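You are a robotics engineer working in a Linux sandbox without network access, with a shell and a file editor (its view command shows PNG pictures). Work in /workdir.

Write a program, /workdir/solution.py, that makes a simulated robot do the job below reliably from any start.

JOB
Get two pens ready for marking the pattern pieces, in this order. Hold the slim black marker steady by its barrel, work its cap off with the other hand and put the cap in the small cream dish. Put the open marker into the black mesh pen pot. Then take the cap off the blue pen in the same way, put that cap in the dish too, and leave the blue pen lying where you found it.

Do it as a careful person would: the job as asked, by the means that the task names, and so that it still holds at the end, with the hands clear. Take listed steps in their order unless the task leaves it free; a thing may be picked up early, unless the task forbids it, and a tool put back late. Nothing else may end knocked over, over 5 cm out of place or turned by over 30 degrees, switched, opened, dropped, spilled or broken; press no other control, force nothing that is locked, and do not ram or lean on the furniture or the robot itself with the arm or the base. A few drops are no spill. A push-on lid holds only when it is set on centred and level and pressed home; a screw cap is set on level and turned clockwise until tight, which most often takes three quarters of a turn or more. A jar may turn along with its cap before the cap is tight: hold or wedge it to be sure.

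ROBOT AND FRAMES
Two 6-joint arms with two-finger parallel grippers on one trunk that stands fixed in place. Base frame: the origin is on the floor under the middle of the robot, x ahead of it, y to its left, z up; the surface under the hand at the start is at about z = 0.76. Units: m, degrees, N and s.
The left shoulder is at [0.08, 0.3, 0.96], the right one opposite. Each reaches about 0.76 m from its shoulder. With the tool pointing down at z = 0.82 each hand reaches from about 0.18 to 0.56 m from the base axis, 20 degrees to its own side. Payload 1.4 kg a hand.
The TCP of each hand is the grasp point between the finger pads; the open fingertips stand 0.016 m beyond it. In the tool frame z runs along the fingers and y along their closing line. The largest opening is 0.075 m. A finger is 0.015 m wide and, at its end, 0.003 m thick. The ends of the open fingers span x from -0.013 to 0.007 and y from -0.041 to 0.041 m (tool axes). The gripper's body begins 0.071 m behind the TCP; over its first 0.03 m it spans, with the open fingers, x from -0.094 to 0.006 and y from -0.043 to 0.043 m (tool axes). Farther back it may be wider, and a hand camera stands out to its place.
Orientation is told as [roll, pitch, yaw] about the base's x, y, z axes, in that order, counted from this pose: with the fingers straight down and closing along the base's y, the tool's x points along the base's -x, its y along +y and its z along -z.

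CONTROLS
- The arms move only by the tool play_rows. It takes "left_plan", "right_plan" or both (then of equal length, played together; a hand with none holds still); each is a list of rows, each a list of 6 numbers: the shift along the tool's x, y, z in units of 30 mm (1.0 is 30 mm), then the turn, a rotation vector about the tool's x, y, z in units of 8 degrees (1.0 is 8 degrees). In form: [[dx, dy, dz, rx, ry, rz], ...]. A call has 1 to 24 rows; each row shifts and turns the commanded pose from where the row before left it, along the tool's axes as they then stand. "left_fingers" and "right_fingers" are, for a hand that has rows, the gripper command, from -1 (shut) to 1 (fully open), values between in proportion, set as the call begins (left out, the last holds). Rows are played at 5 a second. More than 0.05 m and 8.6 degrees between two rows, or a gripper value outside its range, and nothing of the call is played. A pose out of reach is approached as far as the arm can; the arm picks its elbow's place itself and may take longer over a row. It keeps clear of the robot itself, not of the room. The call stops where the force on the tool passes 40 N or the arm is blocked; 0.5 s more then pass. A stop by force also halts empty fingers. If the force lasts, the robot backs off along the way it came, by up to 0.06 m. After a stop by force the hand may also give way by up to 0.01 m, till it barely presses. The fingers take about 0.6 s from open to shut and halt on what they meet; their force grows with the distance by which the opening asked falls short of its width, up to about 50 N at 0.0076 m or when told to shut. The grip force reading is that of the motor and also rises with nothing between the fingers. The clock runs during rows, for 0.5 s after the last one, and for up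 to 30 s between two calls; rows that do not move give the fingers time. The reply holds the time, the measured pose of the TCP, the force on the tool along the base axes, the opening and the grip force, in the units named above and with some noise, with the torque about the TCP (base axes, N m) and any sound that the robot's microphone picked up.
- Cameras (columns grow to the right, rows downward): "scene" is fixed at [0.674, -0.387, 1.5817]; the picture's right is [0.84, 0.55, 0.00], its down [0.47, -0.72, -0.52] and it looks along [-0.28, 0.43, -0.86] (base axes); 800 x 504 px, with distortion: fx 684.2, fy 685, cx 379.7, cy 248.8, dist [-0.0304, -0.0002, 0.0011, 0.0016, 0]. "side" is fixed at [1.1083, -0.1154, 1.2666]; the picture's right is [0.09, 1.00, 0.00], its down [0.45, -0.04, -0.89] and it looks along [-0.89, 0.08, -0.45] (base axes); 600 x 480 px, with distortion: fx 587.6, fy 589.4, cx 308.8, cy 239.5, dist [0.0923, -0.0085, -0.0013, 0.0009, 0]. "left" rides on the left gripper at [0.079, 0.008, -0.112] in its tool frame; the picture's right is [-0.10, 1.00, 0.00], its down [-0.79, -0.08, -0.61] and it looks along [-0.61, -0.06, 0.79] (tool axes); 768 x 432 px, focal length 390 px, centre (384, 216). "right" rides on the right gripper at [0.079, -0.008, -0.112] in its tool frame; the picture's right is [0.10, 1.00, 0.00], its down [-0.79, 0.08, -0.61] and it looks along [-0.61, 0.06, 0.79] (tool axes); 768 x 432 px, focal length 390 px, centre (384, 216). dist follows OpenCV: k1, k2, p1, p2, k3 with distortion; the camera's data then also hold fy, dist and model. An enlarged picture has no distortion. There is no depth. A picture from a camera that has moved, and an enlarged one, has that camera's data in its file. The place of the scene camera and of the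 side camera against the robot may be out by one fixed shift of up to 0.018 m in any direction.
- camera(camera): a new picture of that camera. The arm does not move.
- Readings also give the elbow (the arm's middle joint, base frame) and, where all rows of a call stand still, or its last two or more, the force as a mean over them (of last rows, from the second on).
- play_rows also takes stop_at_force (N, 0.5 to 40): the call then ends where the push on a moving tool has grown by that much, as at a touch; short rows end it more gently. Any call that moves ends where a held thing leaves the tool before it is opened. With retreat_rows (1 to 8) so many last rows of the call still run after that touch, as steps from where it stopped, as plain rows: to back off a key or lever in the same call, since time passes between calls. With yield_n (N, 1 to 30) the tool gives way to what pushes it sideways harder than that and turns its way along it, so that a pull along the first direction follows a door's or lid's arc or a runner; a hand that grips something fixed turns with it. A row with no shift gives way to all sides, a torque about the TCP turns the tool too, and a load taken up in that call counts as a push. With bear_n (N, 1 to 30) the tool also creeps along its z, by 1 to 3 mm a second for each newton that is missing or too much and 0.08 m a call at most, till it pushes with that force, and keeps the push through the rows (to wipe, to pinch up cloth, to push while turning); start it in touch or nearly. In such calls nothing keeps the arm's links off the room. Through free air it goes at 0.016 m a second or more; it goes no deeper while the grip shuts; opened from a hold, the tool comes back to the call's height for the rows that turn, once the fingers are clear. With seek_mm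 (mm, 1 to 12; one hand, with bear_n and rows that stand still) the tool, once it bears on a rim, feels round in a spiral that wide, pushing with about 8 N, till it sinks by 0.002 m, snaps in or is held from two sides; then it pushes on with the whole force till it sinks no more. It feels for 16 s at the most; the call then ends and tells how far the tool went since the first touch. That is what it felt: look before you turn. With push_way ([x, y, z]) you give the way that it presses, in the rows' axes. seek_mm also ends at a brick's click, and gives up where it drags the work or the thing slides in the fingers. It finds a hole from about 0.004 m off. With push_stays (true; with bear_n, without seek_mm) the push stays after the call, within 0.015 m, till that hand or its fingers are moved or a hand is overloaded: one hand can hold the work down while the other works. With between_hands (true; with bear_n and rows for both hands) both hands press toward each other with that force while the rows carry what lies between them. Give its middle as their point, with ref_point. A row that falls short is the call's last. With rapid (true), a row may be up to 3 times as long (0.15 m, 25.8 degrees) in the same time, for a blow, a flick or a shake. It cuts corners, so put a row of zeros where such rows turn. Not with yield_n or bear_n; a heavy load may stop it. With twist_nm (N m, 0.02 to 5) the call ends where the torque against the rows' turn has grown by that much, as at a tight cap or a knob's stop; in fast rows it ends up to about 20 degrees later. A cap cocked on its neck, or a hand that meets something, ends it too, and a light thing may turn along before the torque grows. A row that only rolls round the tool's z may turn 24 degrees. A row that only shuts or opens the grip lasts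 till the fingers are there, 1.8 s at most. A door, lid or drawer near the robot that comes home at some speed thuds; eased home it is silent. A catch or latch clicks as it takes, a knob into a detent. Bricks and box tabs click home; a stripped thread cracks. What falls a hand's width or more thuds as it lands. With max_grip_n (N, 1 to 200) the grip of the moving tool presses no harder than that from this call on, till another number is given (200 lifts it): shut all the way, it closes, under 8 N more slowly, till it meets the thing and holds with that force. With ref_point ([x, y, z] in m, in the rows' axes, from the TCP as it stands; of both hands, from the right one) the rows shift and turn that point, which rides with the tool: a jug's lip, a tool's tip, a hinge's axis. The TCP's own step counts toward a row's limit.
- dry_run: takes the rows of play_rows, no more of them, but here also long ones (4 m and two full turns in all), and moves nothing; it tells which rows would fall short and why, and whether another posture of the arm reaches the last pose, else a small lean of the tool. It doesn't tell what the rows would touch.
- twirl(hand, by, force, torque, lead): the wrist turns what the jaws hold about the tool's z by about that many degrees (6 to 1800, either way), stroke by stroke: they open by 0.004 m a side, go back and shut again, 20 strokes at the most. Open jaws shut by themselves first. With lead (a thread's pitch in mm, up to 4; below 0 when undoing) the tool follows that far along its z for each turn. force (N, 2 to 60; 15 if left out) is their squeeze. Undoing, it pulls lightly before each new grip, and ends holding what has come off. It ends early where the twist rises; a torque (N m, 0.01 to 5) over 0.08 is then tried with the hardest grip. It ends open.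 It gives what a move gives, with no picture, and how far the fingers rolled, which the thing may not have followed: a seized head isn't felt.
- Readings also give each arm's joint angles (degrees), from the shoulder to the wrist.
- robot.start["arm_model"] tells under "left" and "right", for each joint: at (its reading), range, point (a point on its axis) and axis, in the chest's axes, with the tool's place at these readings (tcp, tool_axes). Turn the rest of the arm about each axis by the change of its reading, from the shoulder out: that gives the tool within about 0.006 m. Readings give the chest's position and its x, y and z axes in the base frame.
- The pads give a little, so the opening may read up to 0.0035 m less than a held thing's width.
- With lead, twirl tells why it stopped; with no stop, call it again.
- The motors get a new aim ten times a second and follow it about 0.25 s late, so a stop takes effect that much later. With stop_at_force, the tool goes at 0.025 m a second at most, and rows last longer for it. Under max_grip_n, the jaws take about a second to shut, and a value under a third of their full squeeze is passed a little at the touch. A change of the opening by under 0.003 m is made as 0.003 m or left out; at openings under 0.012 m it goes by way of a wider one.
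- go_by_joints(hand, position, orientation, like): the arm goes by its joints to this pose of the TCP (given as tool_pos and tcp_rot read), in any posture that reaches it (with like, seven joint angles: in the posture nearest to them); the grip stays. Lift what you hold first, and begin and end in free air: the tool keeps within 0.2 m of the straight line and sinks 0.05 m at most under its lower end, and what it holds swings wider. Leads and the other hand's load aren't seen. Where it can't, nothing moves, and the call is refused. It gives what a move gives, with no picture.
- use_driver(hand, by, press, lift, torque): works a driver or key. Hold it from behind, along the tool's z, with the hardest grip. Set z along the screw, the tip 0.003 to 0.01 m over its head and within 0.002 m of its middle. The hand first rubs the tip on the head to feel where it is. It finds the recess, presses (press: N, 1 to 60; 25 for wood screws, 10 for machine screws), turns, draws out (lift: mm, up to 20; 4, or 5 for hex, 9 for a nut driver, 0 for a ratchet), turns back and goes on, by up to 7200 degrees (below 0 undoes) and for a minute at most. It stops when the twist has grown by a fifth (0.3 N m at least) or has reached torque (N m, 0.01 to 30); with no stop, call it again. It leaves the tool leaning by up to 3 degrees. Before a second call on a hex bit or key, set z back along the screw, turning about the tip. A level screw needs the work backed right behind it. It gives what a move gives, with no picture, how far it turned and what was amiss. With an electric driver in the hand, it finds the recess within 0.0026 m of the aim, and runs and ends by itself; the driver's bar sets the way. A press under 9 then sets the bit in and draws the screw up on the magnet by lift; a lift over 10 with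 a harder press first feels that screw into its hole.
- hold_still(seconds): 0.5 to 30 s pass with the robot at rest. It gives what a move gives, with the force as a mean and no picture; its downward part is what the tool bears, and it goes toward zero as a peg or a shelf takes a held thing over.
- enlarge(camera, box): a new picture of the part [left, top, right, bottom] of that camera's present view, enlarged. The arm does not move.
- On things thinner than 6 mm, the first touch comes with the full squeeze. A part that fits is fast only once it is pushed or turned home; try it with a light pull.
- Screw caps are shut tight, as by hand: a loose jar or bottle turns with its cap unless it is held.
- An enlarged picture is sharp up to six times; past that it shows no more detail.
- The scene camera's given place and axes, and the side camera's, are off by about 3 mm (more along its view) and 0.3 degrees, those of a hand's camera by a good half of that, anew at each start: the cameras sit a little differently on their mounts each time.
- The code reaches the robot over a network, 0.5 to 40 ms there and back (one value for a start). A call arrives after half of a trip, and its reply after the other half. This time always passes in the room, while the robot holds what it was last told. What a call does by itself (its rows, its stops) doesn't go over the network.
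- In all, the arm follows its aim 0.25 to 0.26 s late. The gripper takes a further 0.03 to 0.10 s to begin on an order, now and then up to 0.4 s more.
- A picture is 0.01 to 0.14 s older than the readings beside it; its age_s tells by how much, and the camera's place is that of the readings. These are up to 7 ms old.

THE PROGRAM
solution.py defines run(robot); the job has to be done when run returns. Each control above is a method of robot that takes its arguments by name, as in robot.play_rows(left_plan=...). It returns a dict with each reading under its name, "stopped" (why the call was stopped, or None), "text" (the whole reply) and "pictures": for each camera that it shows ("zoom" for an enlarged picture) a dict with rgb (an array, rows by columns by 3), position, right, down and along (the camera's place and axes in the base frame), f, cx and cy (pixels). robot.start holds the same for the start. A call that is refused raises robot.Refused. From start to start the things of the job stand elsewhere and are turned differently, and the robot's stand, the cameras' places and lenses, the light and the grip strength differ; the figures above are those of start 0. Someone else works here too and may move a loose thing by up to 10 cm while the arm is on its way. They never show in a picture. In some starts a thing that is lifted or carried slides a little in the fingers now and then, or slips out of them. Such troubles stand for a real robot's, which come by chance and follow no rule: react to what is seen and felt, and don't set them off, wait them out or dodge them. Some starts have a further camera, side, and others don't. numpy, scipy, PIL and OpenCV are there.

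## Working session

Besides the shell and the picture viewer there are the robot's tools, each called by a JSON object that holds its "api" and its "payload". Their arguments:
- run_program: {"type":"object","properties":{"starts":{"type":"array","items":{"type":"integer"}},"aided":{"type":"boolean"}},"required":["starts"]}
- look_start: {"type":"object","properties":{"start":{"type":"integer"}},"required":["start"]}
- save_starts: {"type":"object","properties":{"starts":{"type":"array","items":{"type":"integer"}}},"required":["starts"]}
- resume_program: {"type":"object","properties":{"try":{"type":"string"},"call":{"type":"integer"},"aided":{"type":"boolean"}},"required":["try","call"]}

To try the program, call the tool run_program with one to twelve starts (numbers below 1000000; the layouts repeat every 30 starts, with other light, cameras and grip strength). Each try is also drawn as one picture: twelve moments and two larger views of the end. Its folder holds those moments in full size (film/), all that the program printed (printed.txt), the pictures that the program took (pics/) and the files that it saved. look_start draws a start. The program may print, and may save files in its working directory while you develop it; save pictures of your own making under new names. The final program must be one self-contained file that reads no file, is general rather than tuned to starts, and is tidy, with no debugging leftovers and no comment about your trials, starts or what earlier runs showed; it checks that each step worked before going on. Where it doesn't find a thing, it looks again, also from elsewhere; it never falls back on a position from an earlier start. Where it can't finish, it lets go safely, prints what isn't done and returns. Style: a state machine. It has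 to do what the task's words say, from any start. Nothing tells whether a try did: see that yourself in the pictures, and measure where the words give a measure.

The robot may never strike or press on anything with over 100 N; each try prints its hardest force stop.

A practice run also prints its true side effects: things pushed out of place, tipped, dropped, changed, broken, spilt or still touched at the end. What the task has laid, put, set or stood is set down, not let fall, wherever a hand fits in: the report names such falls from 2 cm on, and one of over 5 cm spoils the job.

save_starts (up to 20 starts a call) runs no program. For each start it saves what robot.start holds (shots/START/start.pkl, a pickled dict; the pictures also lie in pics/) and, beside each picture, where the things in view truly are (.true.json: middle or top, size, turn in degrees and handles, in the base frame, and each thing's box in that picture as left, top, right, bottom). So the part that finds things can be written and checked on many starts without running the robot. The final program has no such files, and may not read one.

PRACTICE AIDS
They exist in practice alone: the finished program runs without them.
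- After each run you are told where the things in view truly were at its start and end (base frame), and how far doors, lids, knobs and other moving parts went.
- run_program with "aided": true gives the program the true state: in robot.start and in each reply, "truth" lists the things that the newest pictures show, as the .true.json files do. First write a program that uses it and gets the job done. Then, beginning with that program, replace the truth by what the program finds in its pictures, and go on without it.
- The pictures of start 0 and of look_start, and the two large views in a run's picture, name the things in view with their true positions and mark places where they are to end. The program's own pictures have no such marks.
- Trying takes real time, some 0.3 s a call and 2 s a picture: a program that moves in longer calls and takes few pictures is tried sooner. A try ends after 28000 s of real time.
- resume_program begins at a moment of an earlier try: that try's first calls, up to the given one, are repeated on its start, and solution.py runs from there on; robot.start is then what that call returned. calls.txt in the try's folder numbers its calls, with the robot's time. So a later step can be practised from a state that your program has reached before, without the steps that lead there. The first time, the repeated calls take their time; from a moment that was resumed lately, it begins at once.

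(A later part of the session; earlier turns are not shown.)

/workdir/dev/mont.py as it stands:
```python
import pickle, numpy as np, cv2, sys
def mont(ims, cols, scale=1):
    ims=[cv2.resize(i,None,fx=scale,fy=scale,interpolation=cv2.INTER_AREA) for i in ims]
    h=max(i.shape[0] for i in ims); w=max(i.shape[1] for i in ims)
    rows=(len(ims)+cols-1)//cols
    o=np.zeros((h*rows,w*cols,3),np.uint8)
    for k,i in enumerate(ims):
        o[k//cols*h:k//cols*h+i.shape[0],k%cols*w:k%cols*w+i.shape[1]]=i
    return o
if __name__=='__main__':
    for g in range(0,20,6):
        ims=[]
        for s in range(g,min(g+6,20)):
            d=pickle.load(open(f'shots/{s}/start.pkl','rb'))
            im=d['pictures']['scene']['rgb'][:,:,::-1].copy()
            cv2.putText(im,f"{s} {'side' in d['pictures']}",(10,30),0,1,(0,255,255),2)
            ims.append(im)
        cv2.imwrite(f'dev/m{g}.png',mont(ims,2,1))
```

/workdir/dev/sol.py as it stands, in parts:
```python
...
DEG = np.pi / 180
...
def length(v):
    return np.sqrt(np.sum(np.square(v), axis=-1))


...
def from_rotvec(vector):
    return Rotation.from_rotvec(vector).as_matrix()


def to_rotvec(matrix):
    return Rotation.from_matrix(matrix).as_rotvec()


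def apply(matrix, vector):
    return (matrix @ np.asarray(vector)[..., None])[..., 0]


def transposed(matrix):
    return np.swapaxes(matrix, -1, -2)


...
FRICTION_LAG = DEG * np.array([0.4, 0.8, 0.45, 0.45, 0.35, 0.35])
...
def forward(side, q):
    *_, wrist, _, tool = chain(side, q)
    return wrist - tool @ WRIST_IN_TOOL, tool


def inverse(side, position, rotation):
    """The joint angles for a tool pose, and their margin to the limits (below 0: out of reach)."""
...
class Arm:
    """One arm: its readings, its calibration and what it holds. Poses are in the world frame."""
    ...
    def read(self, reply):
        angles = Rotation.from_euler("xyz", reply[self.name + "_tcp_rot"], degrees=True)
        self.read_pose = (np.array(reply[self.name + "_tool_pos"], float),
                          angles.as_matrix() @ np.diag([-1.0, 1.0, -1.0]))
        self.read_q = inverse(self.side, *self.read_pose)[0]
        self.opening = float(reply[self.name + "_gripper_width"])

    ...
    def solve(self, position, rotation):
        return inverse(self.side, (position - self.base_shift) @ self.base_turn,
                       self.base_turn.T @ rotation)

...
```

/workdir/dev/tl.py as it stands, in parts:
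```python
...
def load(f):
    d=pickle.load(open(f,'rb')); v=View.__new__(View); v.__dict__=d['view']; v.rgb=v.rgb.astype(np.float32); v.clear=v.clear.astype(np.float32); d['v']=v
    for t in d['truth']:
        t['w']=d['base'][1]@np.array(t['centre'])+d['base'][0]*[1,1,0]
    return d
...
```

```bash
cd /workdir/runs/006_start3; ls . film pics | head -150; cat dbg.txt | cut -c1-220
```

```text
.:
calls.txt
dbg.txt
film
film.png
log.pkl
pics
printed.txt
solution.py
v005_over.pkl
v009_left.pkl
v012_left.pkl
v015_left.pkl
v018_left.pkl
v023_right.pkl
v026_right.pkl
v029_right.pkl
v032_right.pkl
v034_zoom.pkl
v035_zoom.pkl
v039_left.pkl
v050_zoom.pkl
v052_left.pkl
v053_zoom.pkl
v054_zoom.pkl
v056_zoom.pkl
v060_right.pkl
v061_zoom.pkl
v064_right.pkl
v066_zoom.pkl
v074_zoom.pkl
v075_zoom.pkl
v077_left.pkl
v079_right.pkl
v081_zoom.pkl
v082_zoom.pkl
v085_left.pkl
v091_zoom.pkl
v094_zoom.pkl
v096_left.pkl
v098_zoom.pkl
v099_zoom.pkl
v102_zoom.pkl
v104_right.pkl
v106_zoom.pkl
v109_zoom.pkl
v111_right.pkl
v113_zoom.pkl
v114_zoom.pkl
v118_right.pkl
v128_zoom.pkl
v130_right.pkl
v131_zoom.pkl
v132_zoom.pkl
v135_zoom.pkl
v139_left.pkl
v140_zoom.pkl
v145_left.pkl
v147_zoom.pkl
v155_zoom.pkl
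v156_zoom.pkl
v158_left.pkl
v160_right.pkl
v162_zoom.pkl
v163_zoom.pkl
v166_left.pkl
v172_zoom.pkl
v175_zoom.pkl
v177_left.pkl
v179_zoom.pkl
v180_zoom.pkl
v183_right.pkl
v189_zoom.pkl
v192_zoom.pkl
v194_right.pkl
v200_over.pkl

film:
00_0s.png
01_16s.png
02_32s.png
03_54s.png
04_71s.png
05_88s.png
06_99s.png
07_121s.png
08_147s.png
09_181s.png
10_219s.png
11_239s.png

pics:
000_left.json
000_left.png
000_right.json
000_right.png
000_scene.json
000_scene.png
000_side.json
000_side.png
001_scene.json
001_scene.png
002_zoom.json
002_zoom.png
003_zoom.json
003_zoom.png
004_zoom.json
004_zoom.png
005_zoom.json
005_zoom.png
010_left.json
010_left.png
014_left.json
014_left.png
018_left.json
018_left.png
022_left.json
022_left.png
028_right.json
028_right.png
032_right.json
032_right.png
036_right.json
036_right.png
040_right.json
040_right.png
042_zoom.json
042_zoom.png
043_zoom.json
043_zoom.png
048_left.json
048_left.png
061_zoom.json
061_zoom.png
063_left.json
063_left.png
064_zoom.json
064_zoom.png
066_zoom.json
066_zoom.png
069_zoom.json
069_zoom.png
073_right.json
073_right.png
074_zoom.json
074_zoom.png
078_right.json
078_right.png
080_zoom.json
080_zoom.png
  [9] learn left True change [-9.6 -3.4  4.5] 4.4 deg resid [ 0.1  0.1 -0.1] 0.09 1.0s
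  [12] learn left True change [ 0.6 -3.1 -5.4] 1.0 deg resid [-0.3 -0.7  0.4] 0.34 0.8s
  [15] learn left True change [-1.8 -3.2 -3.8] 0.4 deg resid [-0.4 -1.4 -1.2] 0.18 0.8s
  [18] learn left True change [-1.7  0.8  4.4] 0.4 deg resid [-1.  -0.1  2.2] 0.12 0.8s
  [23] learn right True change [17.5  6.6  1.8] 2.4 deg resid [ 1.1 -0.3 -0.2] 0.28 1.0s
  [26] learn right True change [ 2.9 -1.6  1.3] 0.5 deg resid [ 0.3 -0.1 -1. ] 0.10 0.9s
  [29] learn right True change [-0.8 -0.7 -3.8] 0.5 deg resid [-0.4 -1.1  1.2] 0.34 0.9s
  [32] learn right True change [-0.3  0.1  1.1] 0.1 deg resid [ 1.1  0.4 -1.8] 0.19 0.6s
[34 58.4s] pot [ 0.565 -0.031  0.76 ] 2.855477424781533
[35 58.4s] dish [0.37  0.036 0.76 ] 1.7976429093894417
[36 59.6s] pick 0.08322056912994882 [-15.7334  60.4974  59.5967  44.2063  -7.8721  26.5427]
  [39] learn left True change [0.1 0.1 0.3] 0.1 deg resid [0.1 0.  0.3] 0.08 0.6s
[39 62.8s] seen 1.0660931 [-0.0003 -0.0021  0.    ] 0.9999991223857557
[47 71.9s] down [ 0.0002 -0.0004 -0.001 ]
[48 73.0s] shut 0.0115 [-0.0003 -0.0006 -0.0009]
[50 74.7s] lifted pattern marker in tool [-0.0435 -0.0086  0.023 ] [0.587, 0.117, 0.8] -135.0 89
[50 74.7s] lifted pen cap in tool [ 0.0117 -0.0097  0.0048] [0.544, 0.156, 0.801] -135.0 89
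[50 74.7s]   believed [-0.0579  0.      0.0288] [-0.0028  0.      0.0106] w 0.0115 0.0302
  [52] learn left True change [ 0.7 -0.   1.3] 0.2 deg resid [ 0.1 -0.2  0.8] 0.11 0.8s
[53 75.8s] pot [ 0.565 -0.031  0.76 ] 2.760606284568148
[54 75.8s] dish [0.369 0.036 0.76 ] 1.8042412946897874
[54 75.8s] meet 1.7000405531856488 [-46.9841  55.359   61.4574  37.1563 -10.7902   1.3499] -30.814150940515553 Rod(origin=array([0.0374, 0.    , 0.0349]), axis=array([0.8133, 0.    , 0.5819])) 0.47720946999999825
[56 82.5s] presented pattern marker in tool [-0.0446 -0.008   0.0273] [0.439, -0.168, 0.832] -119.0 99
[56 82.5s] presented pen cap in tool [ 0.01   -0.0088  0.009 ] [0.403, -0.124, 0.823] -119.0 99
[56 82.5s]   believed [-0.0579  0.      0.0288] [-0.0028  0.      0.0106] w 0.0115 0.0302
[56 82.5s] Rod(origin=array([ 0.4304, -0.1708,  0.8356]), axis=array([-0.6283,  0.7606, -0.1635])) [-4.8864 48.9302 77.1058 54.9928 38.3433 33.8134]
  [60] learn right True change [-2.5 -0.5 -0. ] 0.5 deg resid [-1.5 -2.1 -1. ] 0.47 0.8s
[61 86.8s] standoff pattern marker in tool [-0.0446 -0.0075  0.0273] [0.439, -0.168, 0.831] -119.0 99
[61 86.8s] standoff pen cap in tool [ 0.01   -0.0081  0.0092] [0.403, -0.124, 0.822] -119.0 99
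[61 86.8s]   believed [-0.0579  0.      0.0288] [-0.0028  0.      0.0106] w 0.0115 0.0346
[62 89.3s] there [-0.0007  0.     -0.0012]
  [64] learn right True change [ 1.3  0.1 -0.5] 0.1 deg resid [ 2.  -0.4 -3.5] 0.48 0.8s
[66 92.2s] both pattern marker in tool [ 0.0501 -0.0047  0.0392] [0.44, -0.167, 0.831] -117.0 100
[66 92.2s] both pen cap in tool [ 0.0981 -0.0054  0.0722] [0.403, -0.123, 0.822] -119.0 99
[66 92.2s] both pen cap in tool [-0.0725  0.0172  0.0792] [0.551, -0.191, 0.766] -135.0 89
[66 92.2s]   believed [0.0374 0.     0.0349] [0.0846 0.     0.0687] w 0.0115 0.0094
[67 93.5s] pull 1 0.0007079726418437646 -0.00029634639978139577 1.2283798013803489 1.2497047553004508 0.0115 0.0094 None
[68 94.4s] pull 2 0.005188759629195225 0.005212126785830259 -12.423305484332433 2.182628586258739 0.0115 0.0094 None
[69 95.3s] pull 3 0.009536808256289112 0.008818565030609906 -8.60668336322736 3.0307020052184916 0.0115 0.0094 None
[70 96.2s] pull 4 0.013121923517154013 0.011509753422174704 -11.02659701396028 3.3385953839866795 0.0115 0.0094 None
[71 97.1s] pull 5 0.017252076978152613 0.014742589759287694 -10.775239491657077 4.448642174908628 0.0115 0.0094 None
[72 98.0s] pull 6 0.021203974084541093 0.01817927045561499 -12.415366910738722 4.33158806485337 0.0115 0.0094 None
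[73 99.0s] pull 7 0.025488605692125885 0.021101997964696306 -11.497727404067346 5.389055175778757 0.0115 0.0094 None
[74 99.0s] pulled pattern marker in tool [-0.0431 -0.0086  0.036 ] [0.424, -0.15, 0.837] -123.0 97
[74 99.0s] pulled pen cap in tool [ 0.0071 -0.0114  0.0086] [0.387, -0.107, 0.829] -106.0 99
[74 99.0s]   believed [-0.0579  0.      0.0288] [-0.0028  0.      0.0106] w 0.0115 0.0094
[75 99.0s] pulled pattern marker in tool [ 0.0506 -0.0056  0.04  ] [0.424, -0.15, 0.837] -123.0 97
[75 99.0s] pulled pen cap in tool [ 0.0967 -0.0059  0.0753] [0.387, -0.106, 0.829] -106.0 99
[75 99.0s] pulled pen cap in tool [-0.0971  0.0148  0.0649] [0.551, -0.191, 0.766] -135.0 89
[75 99.0s]   believed [0.0374 0.     0.0349] [0.0846 0.     0.0687] w 0.0115 0.0094
  [77] learn left True change [ 0.2 -1.5  0.4] 0.1 deg resid [-0.4  0.9  0.6] 0.60 0.9s
  [79] learn right True change [0.2 0.5 0.5] 0.3 deg resid [-0.2  0.5  0.7] 0.26 0.9s
[81 106.2s] pot [ 0.566 -0.031  0.76 ] 3.037202795644087
[82 106.2s] dish [0.37  0.036 0.76 ] 1.7512596852150086
[82 106.2s] lay 0.018461407750931035 [-38.021   38.1712 100.4379  23.2268  -1.4878   3.8984]
  [85] learn left True change [-1.   0.7 -0.6] 0.1 deg resid [-1.4 -0.1  0. ] 0.17 1.1s
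[90 116.6s] down [ 0.0012 -0.0003  0.0051]
[91 116.6s] in dish pen cap in tool [ 0.0131 -0.0063  0.008 ] [0.382, 0.04, 0.776] 157.0 80
[91 116.6s]   believed [-0.0579  0.      0.0288] [-0.0028  0.      0.0106] w 0.0115 0.0094
[94 119.6s] left in dish pen cap in tool [ 0.0258 -0.004   0.0553] [0.383, 0.041, 0.773] -131.0 90
  [96] learn left True change [-0.2  0.2  0. ] 0.1 deg resid [-0.4  0.2 -0.1] 0.12 0.8s
[98 124.0s] pot [ 0.565 -0.031  0.76 ] 2.931940481115357
[99 124.0s] dish [0.37  0.035 0.76 ] 1.8542171907254692
[99 124.0s] pot 3.318620607120741e-07 [ 26.4703  36.0366 107.3493 -29.7962   0.0511  -0.0223]
[102 132.6s] above pot pattern marker in tool [0.0396 0.0144 0.0299] [0.565, -0.031, 0.946] -21.0 163
[102 132.6s]   believed [0.0374 0.     0.0349] [0.0846 0.     0.0687] w 0.0216 0.0094
  [104] learn right False change [0. 0. 0.] 0.0 deg  0.2s
[105 137.1s] down [-0.0015  0.0008 -0.0005]
[106 137.1s] in pot pattern marker in tool [0.0396 0.0135 0.029 ] [0.574, -0.027, 0.829] -21.0 162
[106 137.1s]   believed [0.0374 0.     0.0349] [0.0846 0.     0.0687] w 0.0216 0.0094
[109 140.0s] left pattern marker in tool [0.0887 0.0104 0.0725] [0.572, -0.033, 0.819] -78.0 145
  [111] learn right False change [0. 0. 0.] 0.0 deg  0.2s
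[113 145.2s] pot [ 0.564 -0.031  0.76 ] 2.513877650791274
[114 145.2s] dish [0.37  0.035 0.76 ] 1.81681328215988
[115 146.5s] pick 0.5749753354189394 [ 20.0777  53.4619  72.6368  47.7648 -11.9302  67.6946]
  [118] learn right False change [0. 0. 0.] 0.0 deg  0.7s
[118 149.8s] seen 0.7136519 [-0.0024  0.0029  0.    ] 0.9999748550605059
[125 157.7s] down [0.0002 0.0013 0.0003]
[126 158.8s] shut 0.009 [-0.0039 -0.0023  0.0001]
[128 160.5s] lifted blue fabric pen in tool [-0.0198 -0.0068  0.0149] [0.51, -0.152, 0.799] -137.0 89
[128 160.5s] lifted pen cap in tool [-0.0765 -0.0059  0.0275] [0.549, -0.195, 0.8] -137.0 89
[128 160.5s]   believed [-0.0302  0.      0.0187] [-0.0867  0.      0.0318] w 0.0216 0.009
  [130] learn right False change [0. 0. 0.] 0.0 deg  0.6s
[131 161.6s] pot [ 0.564 -0.031  0.76 ] 2.479636513797611
[132 161.6s] dish [0.37  0.035 0.76 ] 1.8562798193579733
[132 161.6s] meet 2.7530623073275615 [38.667  59.9972 54.7247 25.9001  7.9799  0.1396] -52.32758071958775 Rod(origin=array([0.0554, 0.    , 0.0256]), axis=array([-0.9505,  0.    , -0.3107])) 1.644721937
[135 171.6s] presented blue fabric pen in tool [-0.0228  0.0159  0.0157] [0.533, 0.131, 0.837] -10.0 64
[135 171.6s] presented pen cap in tool [-0.0793  0.0165  0.0284] [0.572, 0.165, 0.863] -10.0 64
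[135 171.6s]   believed [-0.0302  0.      0.0187] [-0.0867  0.      0.0318] w 0.0216 0.009
[135 171.6s] Rod(origin=array([0.5216, 0.1287, 0.8376]), axis=array([0.6731, 0.5935, 0.4413])) [ -2.4563  45.7742  80.7299  16.5035 -34.4823 -33.7453]
  [139] learn left True change [0.3 0.4 1.3] 0.1 deg resid [-0.4 -0.1  1.3] 0.26 0.8s
[140 176.1s] standoff blue fabric pen in tool [-0.023   0.016   0.0153] [0.533, 0.131, 0.837] -10.0 64
[140 176.1s] standoff pen cap in tool [-0.0795  0.0166  0.0279] [0.572, 0.165, 0.863] -10.0 64
[140 176.1s]   believed [-0.0302  0.      0.0187] [-0.0867  0.      0.0318] w 0.0335 0.009
[143 179.8s] there [ 0.0012 -0.0007  0.0001]
  [145] learn left True change [0.1 0.4 0.3] 0.1 deg resid [-0.2  0.3  1.2] 0.11 0.7s
[147 182.7s] both blue fabric pen in tool [0.069  0.0057 0.0125] [0.533, 0.131, 0.837] -10.0 63
[147 182.7s] both pen cap in tool [ 0.0145  0.0053 -0.0052] [0.572, 0.164, 0.863] -10.0 63
[147 182.7s]   believed [0.0554 0.     0.0256] [0.0003 0.     0.0076] w 0.0119 0.009
[148 183.7s] pull 1 0.0010687509567045403 0.0006746418961256278 -8.777338328940452 1.1118049512510402 0.0119 0.009 None
[149 184.6s] pull 2 0.004682757524965353 0.004596812787716389 -6.736718568166757 1.2426331083509392 0.0119 0.009 None
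[150 185.5s] pull 3 0.009968347510982328 0.009010136506252748 -6.086601589393556 0.04238194415926555 0.0119 0.009 None
[151 186.4s] pull 4 0.015142942582139694 0.01367700525323201 -8.985514731285095 0.3015987542058067 0.0119 0.009 None
[152 187.3s] pull 5 0.021201338976890322 0.01872581866979382 -10.104847533962936 1.2322051161964804 0.0119 0.009 None
[153 188.3s] pull 6 0.026417737428551063 0.02312891970005725 -10.879254252198663 0.3526832096200916 0.0119 0.009 None
[154 189.2s] pull 7 0.03174931912384562 0.027933038587960486 -8.287488848360876 0.4456889726192415 0.0119 0.009 None
[155 189.2s] pulled blue fabric pen in tool [0.0709 0.0061 0.0174] [0.553, 0.145, 0.854] -15.0 65
[155 189.2s] pulled pen cap in tool [ 0.0168  0.0064 -0.0046] [0.594, 0.179, 0.878] -14.0 67
[155 189.2s]   believed [0.0554 0.     0.0256] [0.0003 0.     0.0076] w 0.0119 0.009
[156 189.2s] pulled blue fabric pen in tool [-0.0225  0.0166  0.017 ] [0.553, 0.145, 0.854] -15.0 65
[156 189.2s] pulled pen cap in tool [-0.0769  0.0158  0.0383] [0.594, 0.179, 0.878] -14.0 67
[156 189.2s]   believed [-0.0302  0.      0.0187] [-0.0867  0.      0.0318] w 0.0119 0.009
  [158] learn left True change [-0.3  0.   0.2] 0.0 deg resid [-1.9 -0.1  0.9] 0.11 0.7s
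  [160] learn right True change [-0.4 -0.1 -0.3] 0.1 deg resid [ 2.1  2.3 -2. ] 0.58 0.8s
[162 196.4s] pot [ 0.565 -0.031  0.76 ] 2.269117494185419
[163 196.4s] dish [0.37  0.036 0.76 ] 1.7882092378027306
[163 196.4s] lay 13.290495828426897 [-40.8055  41.3737  92.096   43.0254  15.0515 -89.2801]
  [166] learn left True change [-1.1  0.6  0.5] 0.1 deg resid [ 1.6  1.7 -4.5] 0.56 0.8s
[171 209.4s] down [-0.0002 -0.0007  0.0029]
[172 209.4s] in dish pen cap in tool [0.0088 0.0141 0.0073] [0.37, 0.024, 0.782] 84.0 53
[172 209.4s] in dish pen cap in tool [-0.0095  0.0162  0.0214] [0.383, 0.041, 0.773] -131.0 90
[172 209.4s]   believed [0.0554 0.     0.0256] [0.0003 0.     0.0076] w 0.0119 0.009
[175 212.5s] left in dish pen cap in tool [0.0207 0.0169 0.0549] [0.37, 0.028, 0.779] 69.0 67
[175 212.5s] left in dish pen cap in tool [0.0046 0.0161 0.0656] [0.383, 0.041, 0.773] -131.0 90
  [177] learn left True change [-0.2  0.2  0.2] 0.0 deg resid [ 0.1  0.3 -0.5] 0.25 0.8s
[179 218.7s] pot [ 0.565 -0.031  0.76 ] 2.2271228869937465
[180 218.7s] dish [0.37  0.035 0.76 ] 1.7967969472501606
[180 218.7s] lay 0.017137168163060105
  [183] learn right True change [-0.  -0.1  0.6] 0.2 deg resid [ 4.2 -1.7 -3.1] 0.65 1.0s
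[188 231.9s] down [-0.0003  0.0016  0.0026]
[189 231.9s] on table blue fabric pen in tool [-0.0192 -0.0076  0.0175] [0.512, -0.147, 0.767] -142.0 93
[189 231.9s]   believed [-0.0302  0.      0.0187] [-0.0867  0.      0.0318] w 0.022 0.009
[192 235.1s] left blue fabric pen in tool [-0.0066 -0.0063  0.0631] [0.511, -0.147, 0.765] -138.0 90
  [194] learn right True change [ 0.  -0.1  0.2] 0.0 deg resid [-0.9  0.5  3.1] 0.77 1.0s
```

View /workdir/runs/006_start3/film.png

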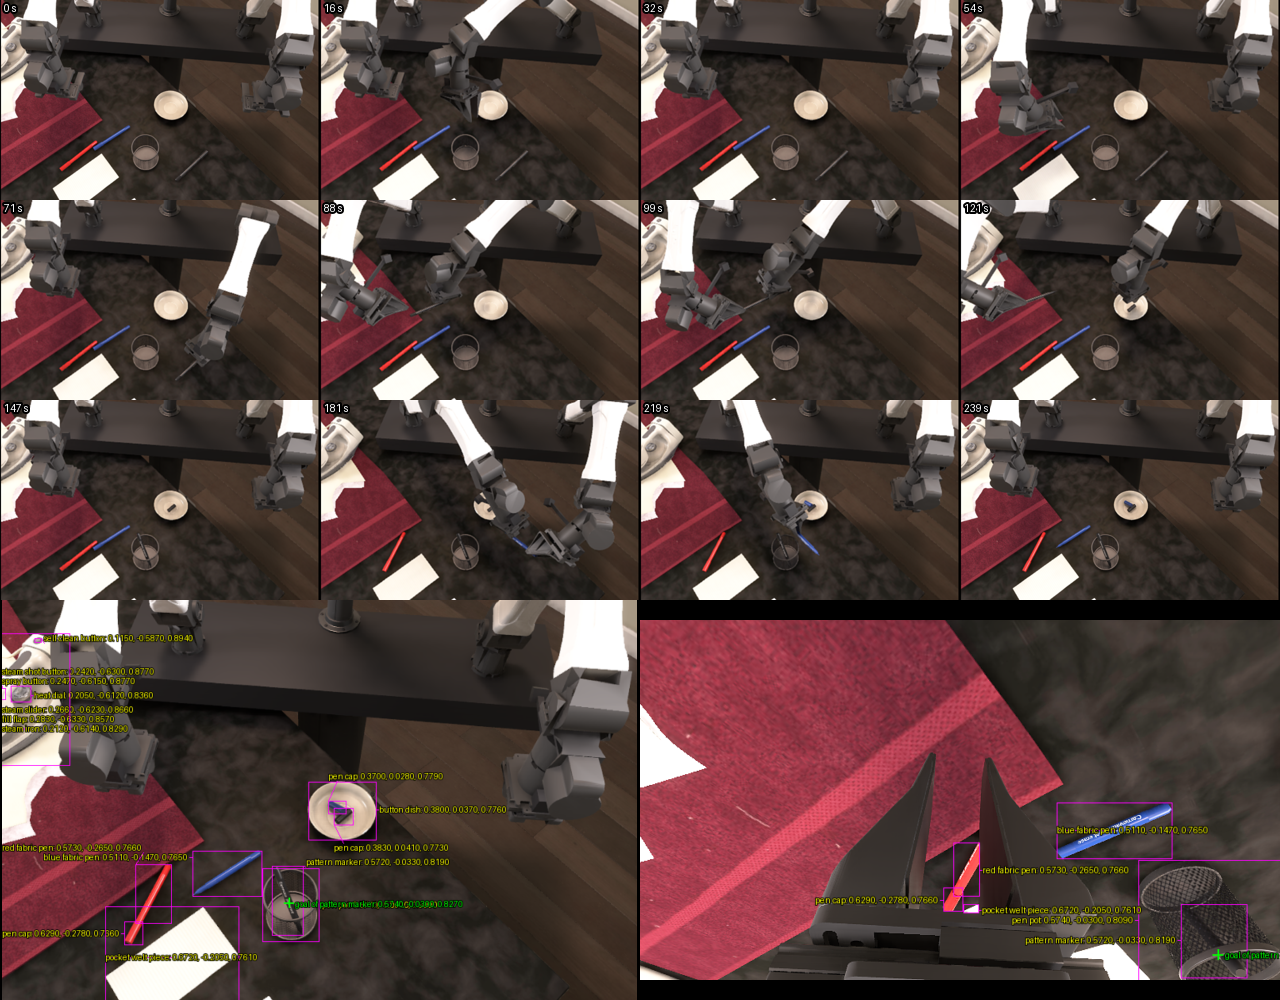

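```bash
cd /workdir/runs/006_start3; python3 -c "
import pickle,numpy as np
L=pickle.load(open('log.pkl','rb'))
last=None
for n,name,k,r in L:
    t=r.get('truth')
    if t and name in('camera','enlarge'):
        t=t if isinstance(t,list) else t['things']
        for x in t:
            if x['name']=='red fabric pen':
                s=(x['centre'],x['yaw'],x['tilt'])
                if s!=last: print(n,name,s); last=s
print([ (k,v) for k,v in L[0][3].items() if k!='truth'])
t=L[0][3]['truth']; print(t if isinstance(t,list) else t.keys())
" | cut -c1-3000
```

```text
1 camera ([0.586, -0.245, 0.766], -128.0, 89)
128 enlarge ([0.573, -0.265, 0.766], -100.0, 89)
[('stopped', None), ('text', 'taken'), ('taken', '')]
[{'name': 'pattern marker', 'centre': [0.587, 0.116, 0.766], 'size': [0.011, 0.01, 0.135], 'yaw': -135.0, 'tilt': 89, 'foot_top_z': [0.759, 0.773]}, {'name': 'button dish', 'centre': [0.38, 0.037, 0.776], 'size': [0.12, 0.117, 0.032], 'yaw': -142.0, 'tilt': 0, 'foot_top_z': [0.76, 0.792]}, {'name': 'pen pot', 'centre': [0.574, -0.03, 0.809], 'size': [0.08, 0.08, 0.098], 'yaw': 159.0, 'tilt': 0, 'foot_top_z': [0.76, 0.858]}, {'name': 'blue fabric pen', 'centre': [0.512, -0.149, 0.766], 'size': [0.011, 0.01, 0.135], 'yaw': -135.0, 'tilt': 89, 'foot_top_z': [0.759, 0.773]}, {'name': 'pen cap', 'centre': [0.551, -0.191, 0.766], 'size': [0.013, 0.013, 0.034], 'yaw': -135.0, 'tilt': 89, 'foot_top_z': [0.759, 0.774]}, {'name': 'red fabric pen', 'centre': [0.586, -0.245, 0.766], 'size': [0.011, 0.01, 0.135], 'yaw': -128.0, 'tilt': 89, 'foot_top_z': [0.759, 0.773]}, {'name': 'pen cap', 'centre': [0.544, 0.155, 0.766], 'size': [0.013, 0.013, 0.034], 'yaw': -135.0, 'tilt': 89, 'foot_top_z': [0.759, 0.774]}, {'name': 'pen cap', 'centre': [0.629, -0.283, 0.766], 'size': [0.013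, 0.013, 0.034], 'yaw': -128.0, 'tilt': 89, 'foot_top_z': [0.759, 0.774]}, {'name': 'pocket welt piece', 'centre': [0.672, -0.205, 0.761], 'corners': [[0.7, -0.304, 0.761], [0.771, -0.233, 0.76], [0.644, -0.106, 0.76], [0.573, -0.177, 0.76]], 'top_z': 0.762, 'own_corners': [[0.644, -0.106, 0.76], [0.573, -0.177, 0.76], [0.7, -0.304, 0.761], [0.771, -0.233, 0.76]], 'lies_open': 1.0}, {'name': 'spray button', 'centre': [0.247, -0.615, 0.877], 'moves': 'slides', 'axis': [-0.4, 0.11, -0.91], 'now': -0.0, 'shut_open': [0.0, 0.005]}, {'name': 'steam slider', 'centre': [0.266, -0.623, 0.866], 'moves': 'slides', 'axis': [-0.27, -0.96, 0.0], 'now': 0.0, 'shut_open': [0.0, 0.01]}, {'name': 'fill flap', 'centre': [0.283, -0.633, 0.857], 'handles': [[0.279, -0.632, 0.863]], 'moves': 'turns', 'axis': [0.27, 0.96, 0.0], 'pivot': [0.295, -0.637, 0.85], 'now': -0.0, 'shut_open': [0.0, 120.0]}, {'name': 'steam shot button', 'centre': [0.242, -0.63, 0.877], 'moves': 'slides', 'axis': [-0.4, 0.11, -0.91], 'now': -0.0, 'shut_open': [0.0, 0.005]}, {'name': 'heat dial', 'centre': [0.205, -0.612, 0.836], 'handles': [[0.205, -0.612, 0.837]], 'moves': 'turns', 'axis': [-0.01, 0.01, 1.0], 'pivot': [0.205, -0.612, 0.832], 'now': 0.0, 'shut_open': [0.0, 270.0]}, {'name': 'steam iron', 'centre': [0.212, -0.614, 0.829], 'size': [0.264, 0.122, 0.128], 'yaw': 164.0, 'tilt': 1, 'foot_top_z': [0.764, 0.895]}, {'name': 'interfacing offcut', 'centre': [0.544, -0.634, 0.766], 'corners': [[0.619, -0.645, 0.766], [0.6, -0.599, 0.766], [0.53, -0.6, 0.766], [0.482, -0.66, 0.767]], 'top_z': 0.767, 'own_corners': [[0.537, -0.597, 0.766], [0.483, -0.653, 0.767], [0.559, -0.661, 0.766], [0.619, -0.645, 0.766]], 'lies_open': 1.0}]
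```

```bash
cd /workdir/dev; cat > t6.py <<'E'
from tl import *
import sys
np.set_printoptions(precision=2,suppress=True,linewidth=200)
L=pickle.load(open(sys.argv[1]+'/log.pkl','rb'))
st=pickle.load(open('/workdir/shots/3/start.pkl','rb'))
def jac(side,q):
    p,R=forward(side,q); P,RR=forward(side,q+1e-5*np.eye(6))
    return np.c_[P-p,to_rotvec(RR@R.T)].T/1e-5
for name in ('left','right'):
    a=Arm(name,st); D=[];T=[];N=[]
    for n,c,k,r in L:
        if c=='play_rows' and name+'_plan' in k:
            p,R=a.command
            for row in k[name+'_plan']:
                p=p+R@np.array(row[:3])*.03; R=R@from_rotvec(np.array(row[3:])*8*DEG)
            a.command=p,R
        if name+'_tool_pos' in r:
            a.read(r); J=jac(a.side,a.read_q)
            if c=='hold_still' or 66<n<74 or 147<n<155:
                D.append(a.read_q-inverse(a.side,*a.command)[0]); T.append(J.T@np.r_[r[name+'_wrist_force'],r[name+'_ft_torque']]); N.append(n)
    D=np.array(D);T=np.array(T)
    print(name,'K',(D*T).sum(0)/(D*D).sum(0),'corr',[round(np.corrcoef(D[:,j],T[:,j])[0,1],2) for j in range(6)])
    for n,d,t in zip(N,D,T):
        if n in(63,68,70,73,76,78,144,150,154,157,159): print(n,np.degrees(d),t)
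E
python3 t6.py /workdir/runs/006_start3; grep -n "" /workdir/runs/006_start3/calls.txt | sed -n 64,82p | cut -c1-200; python3 -c "
import pickle
L=pickle.load(open('/workdir/runs/006_start3/log.pkl','rb'))
print(L[79][3]['text'])
print(set(k for l in L for k in l[3]))
for l in L:
    t=l[3].get('text','')
    if 'sound' in t or 'click' in t or 'thud' in t: print(l[0],t[-300:])
"
```

```text
left K [119.98 -13.93  87.14  22.82  26.88   8.32] corr [np.float64(0.94), np.float64(-0.2), np.float64(0.86), np.float64(0.82), np.float64(0.66), np.float64(0.62)]
63 [ 0.31 -0.8  -0.2   0.75  0.05  0.19] [ 0.36 -0.34 -0.31 -0.13  0.13  0.04]
68 [ 0.28  0.37 -1.21 -2.37  0.1  -0.18] [ 0.45 -1.26 -3.49 -2.61  0.19 -0.08]
70 [ 0.2   0.37 -1.72 -4.45  0.23 -0.49] [ 0.21 -1.15 -3.26 -2.3   0.09 -0.2 ]
73 [ 0.14 -0.26 -1.86 -7.85  0.27 -1.01] [-0.07 -1.31 -3.64 -2.31  0.06 -0.24]
76 [ 0.15 -0.25 -1.74 -7.97  0.26 -1.  ] [ 0.12 -1.35 -3.69 -2.39  0.1  -0.21]
78 [ 0.15 -0.28 -1.69 -7.99  0.26 -1.  ] [ 0.24 -1.2  -3.62 -2.4   0.19 -0.18]
144 [ 0.29 -0.71  0.08  0.34 -0.26 -0.15] [-0.16  0.23  0.77  0.51 -0.19  0.  ]
150 [-0.87 -0.75  1.69  0.56 -0.23  0.15] [-1.88  0.78  1.71  1.03 -0.4   0.05]
154 [-1.72 -0.06  1.68  3.45 -1.37  0.26] [-2.87  1.2   1.99  1.34 -0.56  0.02]
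157 [-1.71 -0.21  1.97  3.17 -1.3   0.18] [-3.8   1.9   2.91  1.93 -0.72  0.06]
159 [-1.7  -0.18  1.88  3.23 -1.3   0.19] [-3.59  1.34  2.65  1.93 -0.77  0.08]
right K [74.38 16.61 53.83  0.5   4.87 10.87] corr [np.float64(0.89), np.float64(0.38), np.float64(0.48), np.float64(0.08), np.float64(0.35), np.float64(0.83)]
63 [-0.09 -0.61 -0.27  0.37 -0.64 -0.24] [-0.21 -0.71 -0.32  0.15  0.08  0.03]
68 [ 0.29 -0.69  0.22  0.05 -1.27 -0.37] [ 0.62 -0.25  0.18  0.07 -0.05 -0.12]
70 [ 0.89 -0.56  0.06  0.98 -0.78 -0.41] [ 1.04 -0.27  0.35  0.2  -0.01 -0.09]
73 [ 1.42 -0.54  0.31  2.67  0.7  -0.08] [ 1.97 -0.69  0.42  0.5   0.43 -0.02]
76 [ 1.44 -0.54  0.37  2.6   0.7  -0.06] [ 2.15 -0.54  0.47  0.51  0.47  0.03]
78 [ 1.45 -0.52  0.37  2.66  0.68  0.03] [ 1.5  -0.12  0.61  0.39  0.18 -0.01]
144 [-0.2  -0.58 -0.21  0.43  0.38  0.31] [ 0.19 -0.58 -0.34 -0.06  0.11  0.05]
150 [-0.22 -0.64 -0.08 -1.79 -0.07  0.82] [-0.26  0.1   0.24  0.35 -0.06  0.16]
154 [-0.26 -0.64 -0.49 -5.62 -0.14  1.16] [-0.34  0.02  0.07  0.19 -0.07  0.23]
157 [-0.27 -0.62 -0.55 -5.58 -0.13  1.15] [-0.23 -0.85 -0.66 -0.2  -0.03  0.21]
159 [-0.25 -0.61 -0.65 -5.51 -0.21  1.24] [ 0.23 -0.17  0.03  0.22  0.05  0.24]
64:64 90.3 s camera
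65:65 92.2 s play_rows
66:66 92.2 s enlarge
67:67 93.5 s play_rows
68:68 94.4 s play_rows
69:69 95.3 s play_rows
70:70 96.2 s play_rows
71:71 97.1 s play_rows
72:72 98.0 s play_rows
73:73 99.0 s play_rows
74:74 99.0 s enlarge
75:75 99.0 s enlarge
76:76 100.1 s hold_still
77:77 100.1 s camera
78:78 102.0 s hold_still
79:79 102.0 s camera
80:80 106.2 s play_rows
81:81 106.2 s enlarge
82:82 106.4 s enlarge
time_s: 106.2
left_tool_pos: [0.3557, -0.0616, 0.8124]
left_tcp_rot: [-11.4, -23.7, -45.4]
left_wrist_force: [0.7, -3.2, 0.1]
left_ft_torque: [-0.13, -0.02, 0.02]
left_gripper_width: 0.0115
left_grasp_force: 50.9
left_joint angles: [46.7, 39.2, 0.0, 92.4, 24.5, 79.1, 1.2]
left_elbow: [0.1882, 0.1641, 1.165]
right_tool_pos: [0.4555, -0.3064, 0.8809]
right_tcp_rot: [29.7, 27.1, -31.1]
right_wrist_force: [-7.9, 3.4, -0.1]
right_ft_torque: [0.02, 0.0, -0.08]
right_gripper_width: 0.0094
right_grasp_force: 50.9
right_joint angles: [-16.5, 55.7, 0.0, 59.4, 83.4, 54.7, 16.0]
right_elbow: [0.2882, -0.3671, 1.1087]
right joints allow a turn about the tool's z of: [100.0, -140.0]
chest position: [0.0, -0.0001, 0.96]
chest axes: [[1.0, 0.0, 0.0], [0.0, 1.0, 0.0], [0.0, 0.0, 1.0]]
heard: pop
{'right_wrist_force', 'heard', 'left_tcp_rot', 'right_joint angles', "right joints allow a turn about the tool's z of", 'left_wrist_force', '2.26 times; it has an f, cx and cy of its own', '2.38 times; it has an f, cx and cy of its own', 'right_elbow', 'left_ft_torque', 'right_gripper_width', 'time_s', 'chest axes', '2.15 times; it has an f, cx and cy of its own', 'left_grasp_force', 'right_tool_pos', '2.44 times; it has an f, cx and cy of its own', 'left_tool_pos', '2.51 times; it has an f, cx and cy of its own', 'taken', "left joints allow a turn about the tool's z of", '2.49 times; it has an f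, cx and cy of its own', '1.95 times; it has an f, cx and cy of its own', 'right_tcp_rot', '1.83 times; it has an f, cx and cy of its own', '2.62 times; it has an f, cx and cy of its own', '2.14 times; it has an f, cx and cy of its own', '1.82 times; it has an f, cx and cy of its own', 'stopped', 'left_joint angles', 'left_gripper_width', 'right_mean force', '2.74 times; it has an f, cx and cy of its own', 'left_mean force', '2.23 times; it has an f, cx and cy of its own', 'text', 'truth', 'right_grasp_force', 'chest position', 'left_elbow', 'right_ft_torque', '2.54 times; it has an f, cx and cy of its own', '2.56 times; it has an f, cx and cy of its own', '2.30 times; it has an f, cx and cy of its own', '1.96 times; it has an f, cx and cy of its own', '2.63 times; it has an f, cx and cy of its own'}
```

```bash
cd /workdir/dev; cat > t6.py <<'E'
from tl import *
import sys
np.set_printoptions(precision=2,suppress=True,linewidth=200)
L=pickle.load(open(sys.argv[1]+'/log.pkl','rb'))
st=pickle.load(open('/workdir/shots/3/start.pkl','rb'))
def jac(side,q):
    p,R=forward(side,q); P,RR=forward(side,q+1e-5*np.eye(6))
    return np.c_[P-p,to_rotvec(RR@R.T)].T/1e-5
D=[];W=[];JJ=[];N=[];PP=[]
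for name in ('left','right'):
    a=Arm(name,st)
    for n,c,k,r in L:
        if name=='left' and 'heard' in r: print(n,r['heard'])
        if c=='play_rows' and name+'_plan' in k:
            p,R=a.command
            for row in k[name+'_plan']:
                p=p+R@np.array(row[:3])*.03; R=R@from_rotvec(np.array(row[3:])*8*DEG)
            a.command=p,R
        if name+'_tool_pos' in r:
            a.read(r); J=jac(a.side,a.read_q)
            D.append(a.read_q-inverse(a.side,*a.command)[0]); W.append(np.r_[r.get(name+'_mean force',r[name+'_wrist_force']),r[name+'_ft_torque']]); N.append(n); JJ.append(J); PP.append(a.read_pose[0])
D,W,JJ,N,PP=map(np.array,(D,W,JJ,N,PP))
def pred(x):
    K=np.exp(x[:6]); lam=np.exp(np.repeat(x[6:8],3))
    return np.linalg.solve(JJ@transposed(JJ)+np.diag(lam),apply(JJ,K*D)[...,None])[...,0]
s=np.array([1,1,1,10,10,10])
f=least_squares(lambda x:((pred(x)-W)*s).ravel(),np.log([80,80,80,10,10,10,1e-3,.1]),loss='soft_l1')
print(np.exp(f.x),np.exp(f.x[6])*1000,(pred(f.x)-W).std(0),W.std(0))
for K in (np.exp(f.x[:6]),np.array([80,80,80,10,10,10])):
  for n in (65,68,70,73,146,150,152,154):
    i,j=np.flatnonzero(N==n)
    out=[]
    for k in (i,j):
        w=1/(K*FRICTION_LAG); A=np.vstack([JJ[k].T*w[:,None],np.c_[np.zeros((3,3)),np.eye(3)/.2]])
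        out.append(np.linalg.lstsq(A,np.r_[K*D[k]*w,0,0,0],rcond=None)[0])
    print(n,*out)
E
python3 t6.py /workdir/runs/006_start3
```

```text
80 pop
161 pop
[86.94 50.4  97.16  8.5  31.79 29.88  0.    4.17] 1.6886312301266985e-09 [2.72 1.55 1.02 0.07 0.1  0.06] [3.89 2.38 2.18 0.09 0.12 0.07]
65 [ 0.18  1.31  1.66 -0.    0.   -0.02] [-0.49 -1.66  0.42 -0.14 -0.04  0.07]
68 [ 1.52 -0.99  0.24  0.02  0.07  0.05] [-0.83 -0.98 -0.94 -0.24 -0.08  0.1 ]
70 [ 2.38 -2.36  0.12  0.05  0.09  0.14] [-1.45  1.   -0.6  -0.23 -0.1   0.13]
73 [ 3.59 -4.45  0.13  0.02  0.14  0.27] [-2.15  4.15  0.76 -0.07 -0.06  0.06]
146 [-0.54  1.01  0.87  0.04  0.01  0.05] [-0.66 -0.68  1.34  0.07  0.08 -0.03]
150 [-0.9  -2.06 -0.92  0.05 -0.12 -0.  ] [ 0.75  0.63  0.61  0.09  0.1  -0.2 ]
152 [-2.1  -3.07 -0.8  -0.   -0.12 -0.07] [ 1.78  1.73  0.44  0.14  0.16 -0.25]
154 [-3.23 -4.24 -0.8  -0.05 -0.13 -0.09] [ 3.08  2.83  0.1   0.14  0.16 -0.26]
65 [-0.13  1.37  2.29 -0.02  0.02 -0.01] [-0.22 -1.03  0.8  -0.09 -0.01  0.03]
68 [ 1.45 -0.96  1.25  0.    0.07  0.02] [-0.45  0.12 -0.8  -0.12 -0.03  0.03]
70 [ 2.42 -2.38  1.19  0.03  0.07  0.07] [-1.22  1.51 -0.7  -0.19 -0.03  0.07]
73 [ 4.01 -4.77  0.45 -0.01  0.09  0.14] [-2.55  3.25 -0.12 -0.17 -0.01  0.05]
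146 [-0.65  0.93  0.91  0.03  0.01  0.04] [-0.89 -1.14  2.08  0.04  0.05 -0.01]
150 [-0.24 -2.31 -2.54 -0.01 -0.08  0.03] [ 0.95  0.65  0.52  0.07  0.06 -0.1 ]
152 [-1.5  -2.89 -2.49  0.03 -0.06  0.  ] [ 2.22  1.86  0.27  0.11  0.1  -0.12]
154 [-2.74 -3.71 -2.82  0.04 -0.05  0.  ] [ 3.74  3.26 -0.27  0.12  0.1  -0.12]
```

```bash
cd /workdir; cat > solution.py <<'E'
import sys; sys.path.insert(0,'/workdir/dev')
from sol import *
import pickle
K=np.array([80,80,80,10,10,10.])
def jac(side,q):
    p,R=forward(side,q); P,RR=forward(side,q+1e-5*np.eye(6))
    p=p+R[:,2]*.01; P=P+RR[...,2]*.01
    return np.c_[P-p,to_rotvec(RR@R.T)].T/1e-5
def run(robot):
    np.set_printoptions(precision=1,suppress=True,linewidth=200)
    L=pickle.load(open('/workdir/runs/006_start3/log.pkl','rb'))
    st=pickle.load(open('/workdir/shots/3/start.pkl','rb'))
    first=robot.start['time_s']<120
    arms=[Arm(n,st) for n in ('left','right')]
    for a in arms:
        for n,c,k,r in L[:65 if first else 146]:
            if c=='play_rows' and a.name+'_plan' in k:
                p,R=a.command
                for row in k[a.name+'_plan']:
                    p=p+R@np.array(row[:3])*.03; R=R@from_rotvec(np.array(row[3:])*8*DEG)
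                a.command=p,R
        a.read(robot.start)
    axes=[a.read_pose[1]@np.array(x) for a,x in zip(arms,([.95,0,-.31],[.813,0,.582]) if first else ([-.95,0,-.31],[-.974,0,.226]))]
    q0=[a.read_q for a in arms]; p0=[a.read_pose[0] for a in arms]
    for F in np.arange(2,22,1.):
        plans={}
        for a,q,ax,s in zip(arms,q0,axes,(1,-1)):
            p,R=forward(a.side,q+jac(a.side,q)[:3].T@(s*F*ax)/K)
            row=np.r_[(p-a.command[0])@a.command[1]/.03,to_rotvec(a.command[1].T@R)/(8*DEG)]
            plans[a.name+'_plan']=[row.tolist()]; a.command=p,R
        r=robot.play_rows(**plans)
        for a in arms: a.read(r)
        print(F,*[(1000*(a.read_pose[0]-p)).round() for a,p in zip(arms,p0)],[round(1000*length(a.command[0]-a.read_pose[0])) for a in arms],r.get('heard'),r['stopped'])
        if r.get('heard') or r['stopped']: break
    r=robot.hold_still(seconds=1)
    for a in arms: a.read(r)
    print(*[(1000*(a.read_pose[0]-p)).round() for a,p in zip(arms,p0)],[a.opening for a in arms])
    t=robot.camera(camera='scene')['truth']
    print([(x['name'],x['centre'],x['yaw'],x['tilt']) for x in t if x['name'] in('pen cap','pattern marker','blue fabric pen') and x['centre'][2]>.78])
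E
```

```text
(no output)
```

{"api": "resume_program", "payload": {"try": "006_start3", "call": 65, "aided": true}}

```text
start 3: the program ran to its end; ended at 100 s after 10 calls; force stops 0; side effects: black marker is still touched; black marker/cap is still touched; picture: runs/007_start3/film.png
truly, at the start (base frame, m): pattern marker middle [0.587, 0.116, 0.766], turned -135.0 degrees; button dish middle [0.38, 0.037, 0.776], turned -142.0 degrees; pen pot middle [0.574, -0.03, 0.809], turned 159.0 degrees; blue fabric pen middle [0.512, -0.149, 0.766], turned -135.0 degrees; pen cap middle [0.551, -0.191, 0.766], turned -135.0 degrees; red fabric pen middle [0.586, -0.245, 0.766], turned -128.0 degrees; pen cap middle [0.544, 0.155, 0.766], turned -135.0 degrees; pen cap middle [0.629, -0.283, 0.766], turned -128.0 degrees; pocket welt piece middle [0.672, -0.205, 0.761], its own corners [[0.644, -0.106, 0.76], [0.573, -0.177, 0.76], [0.7, -0.304, 0.761], [0.771, -0.233, 0.76]], 100% lying open; spray button middle [0.247, -0.615, 0.877], slid to -0.0 (shut 0.0, open 0.005); steam slider middle [0.266, -0.623, 0.866], slid to 0.0 (shut 0.0, open 0.01); fill flap middle [0.283, -0.633, 0.857], turned to -0.0 degrees (shut 0.0, open 120.0); steam shot button middle [0.242, -0.63, 0.877], slid to -0.0 (shut 0.0, open 0.005); heat dial middle [0.205, -0.612, 0.836], turned to 0.0 degrees (shut 0.0, open 270.0); steam iron middle [0.212, -0.614, 0.829], turned 164.0 degrees; interfacing offcut middle [0.544, -0.634, 0.766], its own corners [[0.537, -0.597, 0.766], [0.483, -0.653, 0.767], [0.559, -0.661, 0.766], [0.619, -0.645, 0.766]], 100% lying open
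truly, at the end (base frame, m): pattern marker middle [0.473, -0.192, 0.823], turned -103.0 degrees; button dish middle [0.38, 0.037, 0.776], turned -142.0 degrees; pen pot middle [0.574, -0.03, 0.809], turned 159.0 degrees; blue fabric pen middle [0.512, -0.149, 0.766], turned -135.0 degrees; pen cap middle [0.357, -0.073, 0.796], turned -154.0 degrees; pen cap middle [0.551, -0.191, 0.766], turned -135.0 degrees; red fabric pen middle [0.586, -0.245, 0.766], turned -128.0 degrees; pen cap middle [0.629, -0.283, 0.766], turned -128.0 degrees; pocket welt piece middle [0.672, -0.205, 0.761], its own corners [[0.644, -0.106, 0.76], [0.573, -0.177, 0.76], [0.7, -0.304, 0.761], [0.771, -0.233, 0.76]], 100% lying open; interfacing offcut middle [0.544, -0.634, 0.766], its own corners [[0.537, -0.597, 0.766], [0.483, -0.653, 0.767], [0.559, -0.661, 0.766], [0.619, -0.645, 0.766]], 100% lying open; under sleeve pattern middle [0.903, -0.153, 0.761], its own corners [[0.799, 0.049, 0.761], [0.7, -0.049, 0.761], [0.976, -0.396, 0.761], [1.146, -0.269, 0.761]], 100% lying open; under sleeve piece middle [0.903, -0.153, 0.76], its own corners [[0.799, 0.049, 0.76], [0.7, -0.049, 0.76], [0.976, -0.396, 0.76], [1.146, -0.269, 0.76]], 100% lying open
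truly, parts that move: spray button slides from 0 (shut) to 5 (open) mm: -0 at the start, -0 to -0 on the way, -0 at the end; steam slider slides from 0 (shut) to 10 (open) mm: 0 at the start, 0 to 0 on the way, 0 at the end; fill flap turns from 0 (shut) to 120 (open) degrees: -0 at the start, -0 to -0 on the way, -0 at the end; steam shot button slides from 0 (shut) to 5 (open) mm: -0 at the start, -0 to -0 on the way, -0 at the end; heat dial turns from 0 (shut) to 270 (open) degrees: 0 at the start, 0 to 0 on the way, 0 at the end
2.0 [-0.  1. -2.] [ 0. -3. -2.] [15, 8] None None
3.0 [-0.  1. -2.] [ 1. -3. -2.] [23, 13] None None
4.0 [-1.  2. -1.] [ 1. -3. -1.] [30, 17] None None
5.0 [-1.  3. -2.] [ 1. -3. -1.] [37, 22] None None
6.0 [-2.  3. -0.] [ 1. -3. -1.] [45, 27] None None
7.0 [-1.  4. -1.] [ 1. -3. -1.] [53, 31] None None
8.0 [-2.  4. -1.] [ 1. -4. -0.] [60, 36] None None
9.0 [-43.  48. -20.] [ 30. -25.  -3.] [6, 7] pop None
[-44.  50. -20.] [ 31. -25.  -3.] [0.0115, 0.0094]
[('pattern marker', [0.473, -0.192, 0.823], -103.0, 106), ('pen cap', [0.357, -0.073, 0.796], -154.0, 84)]
```

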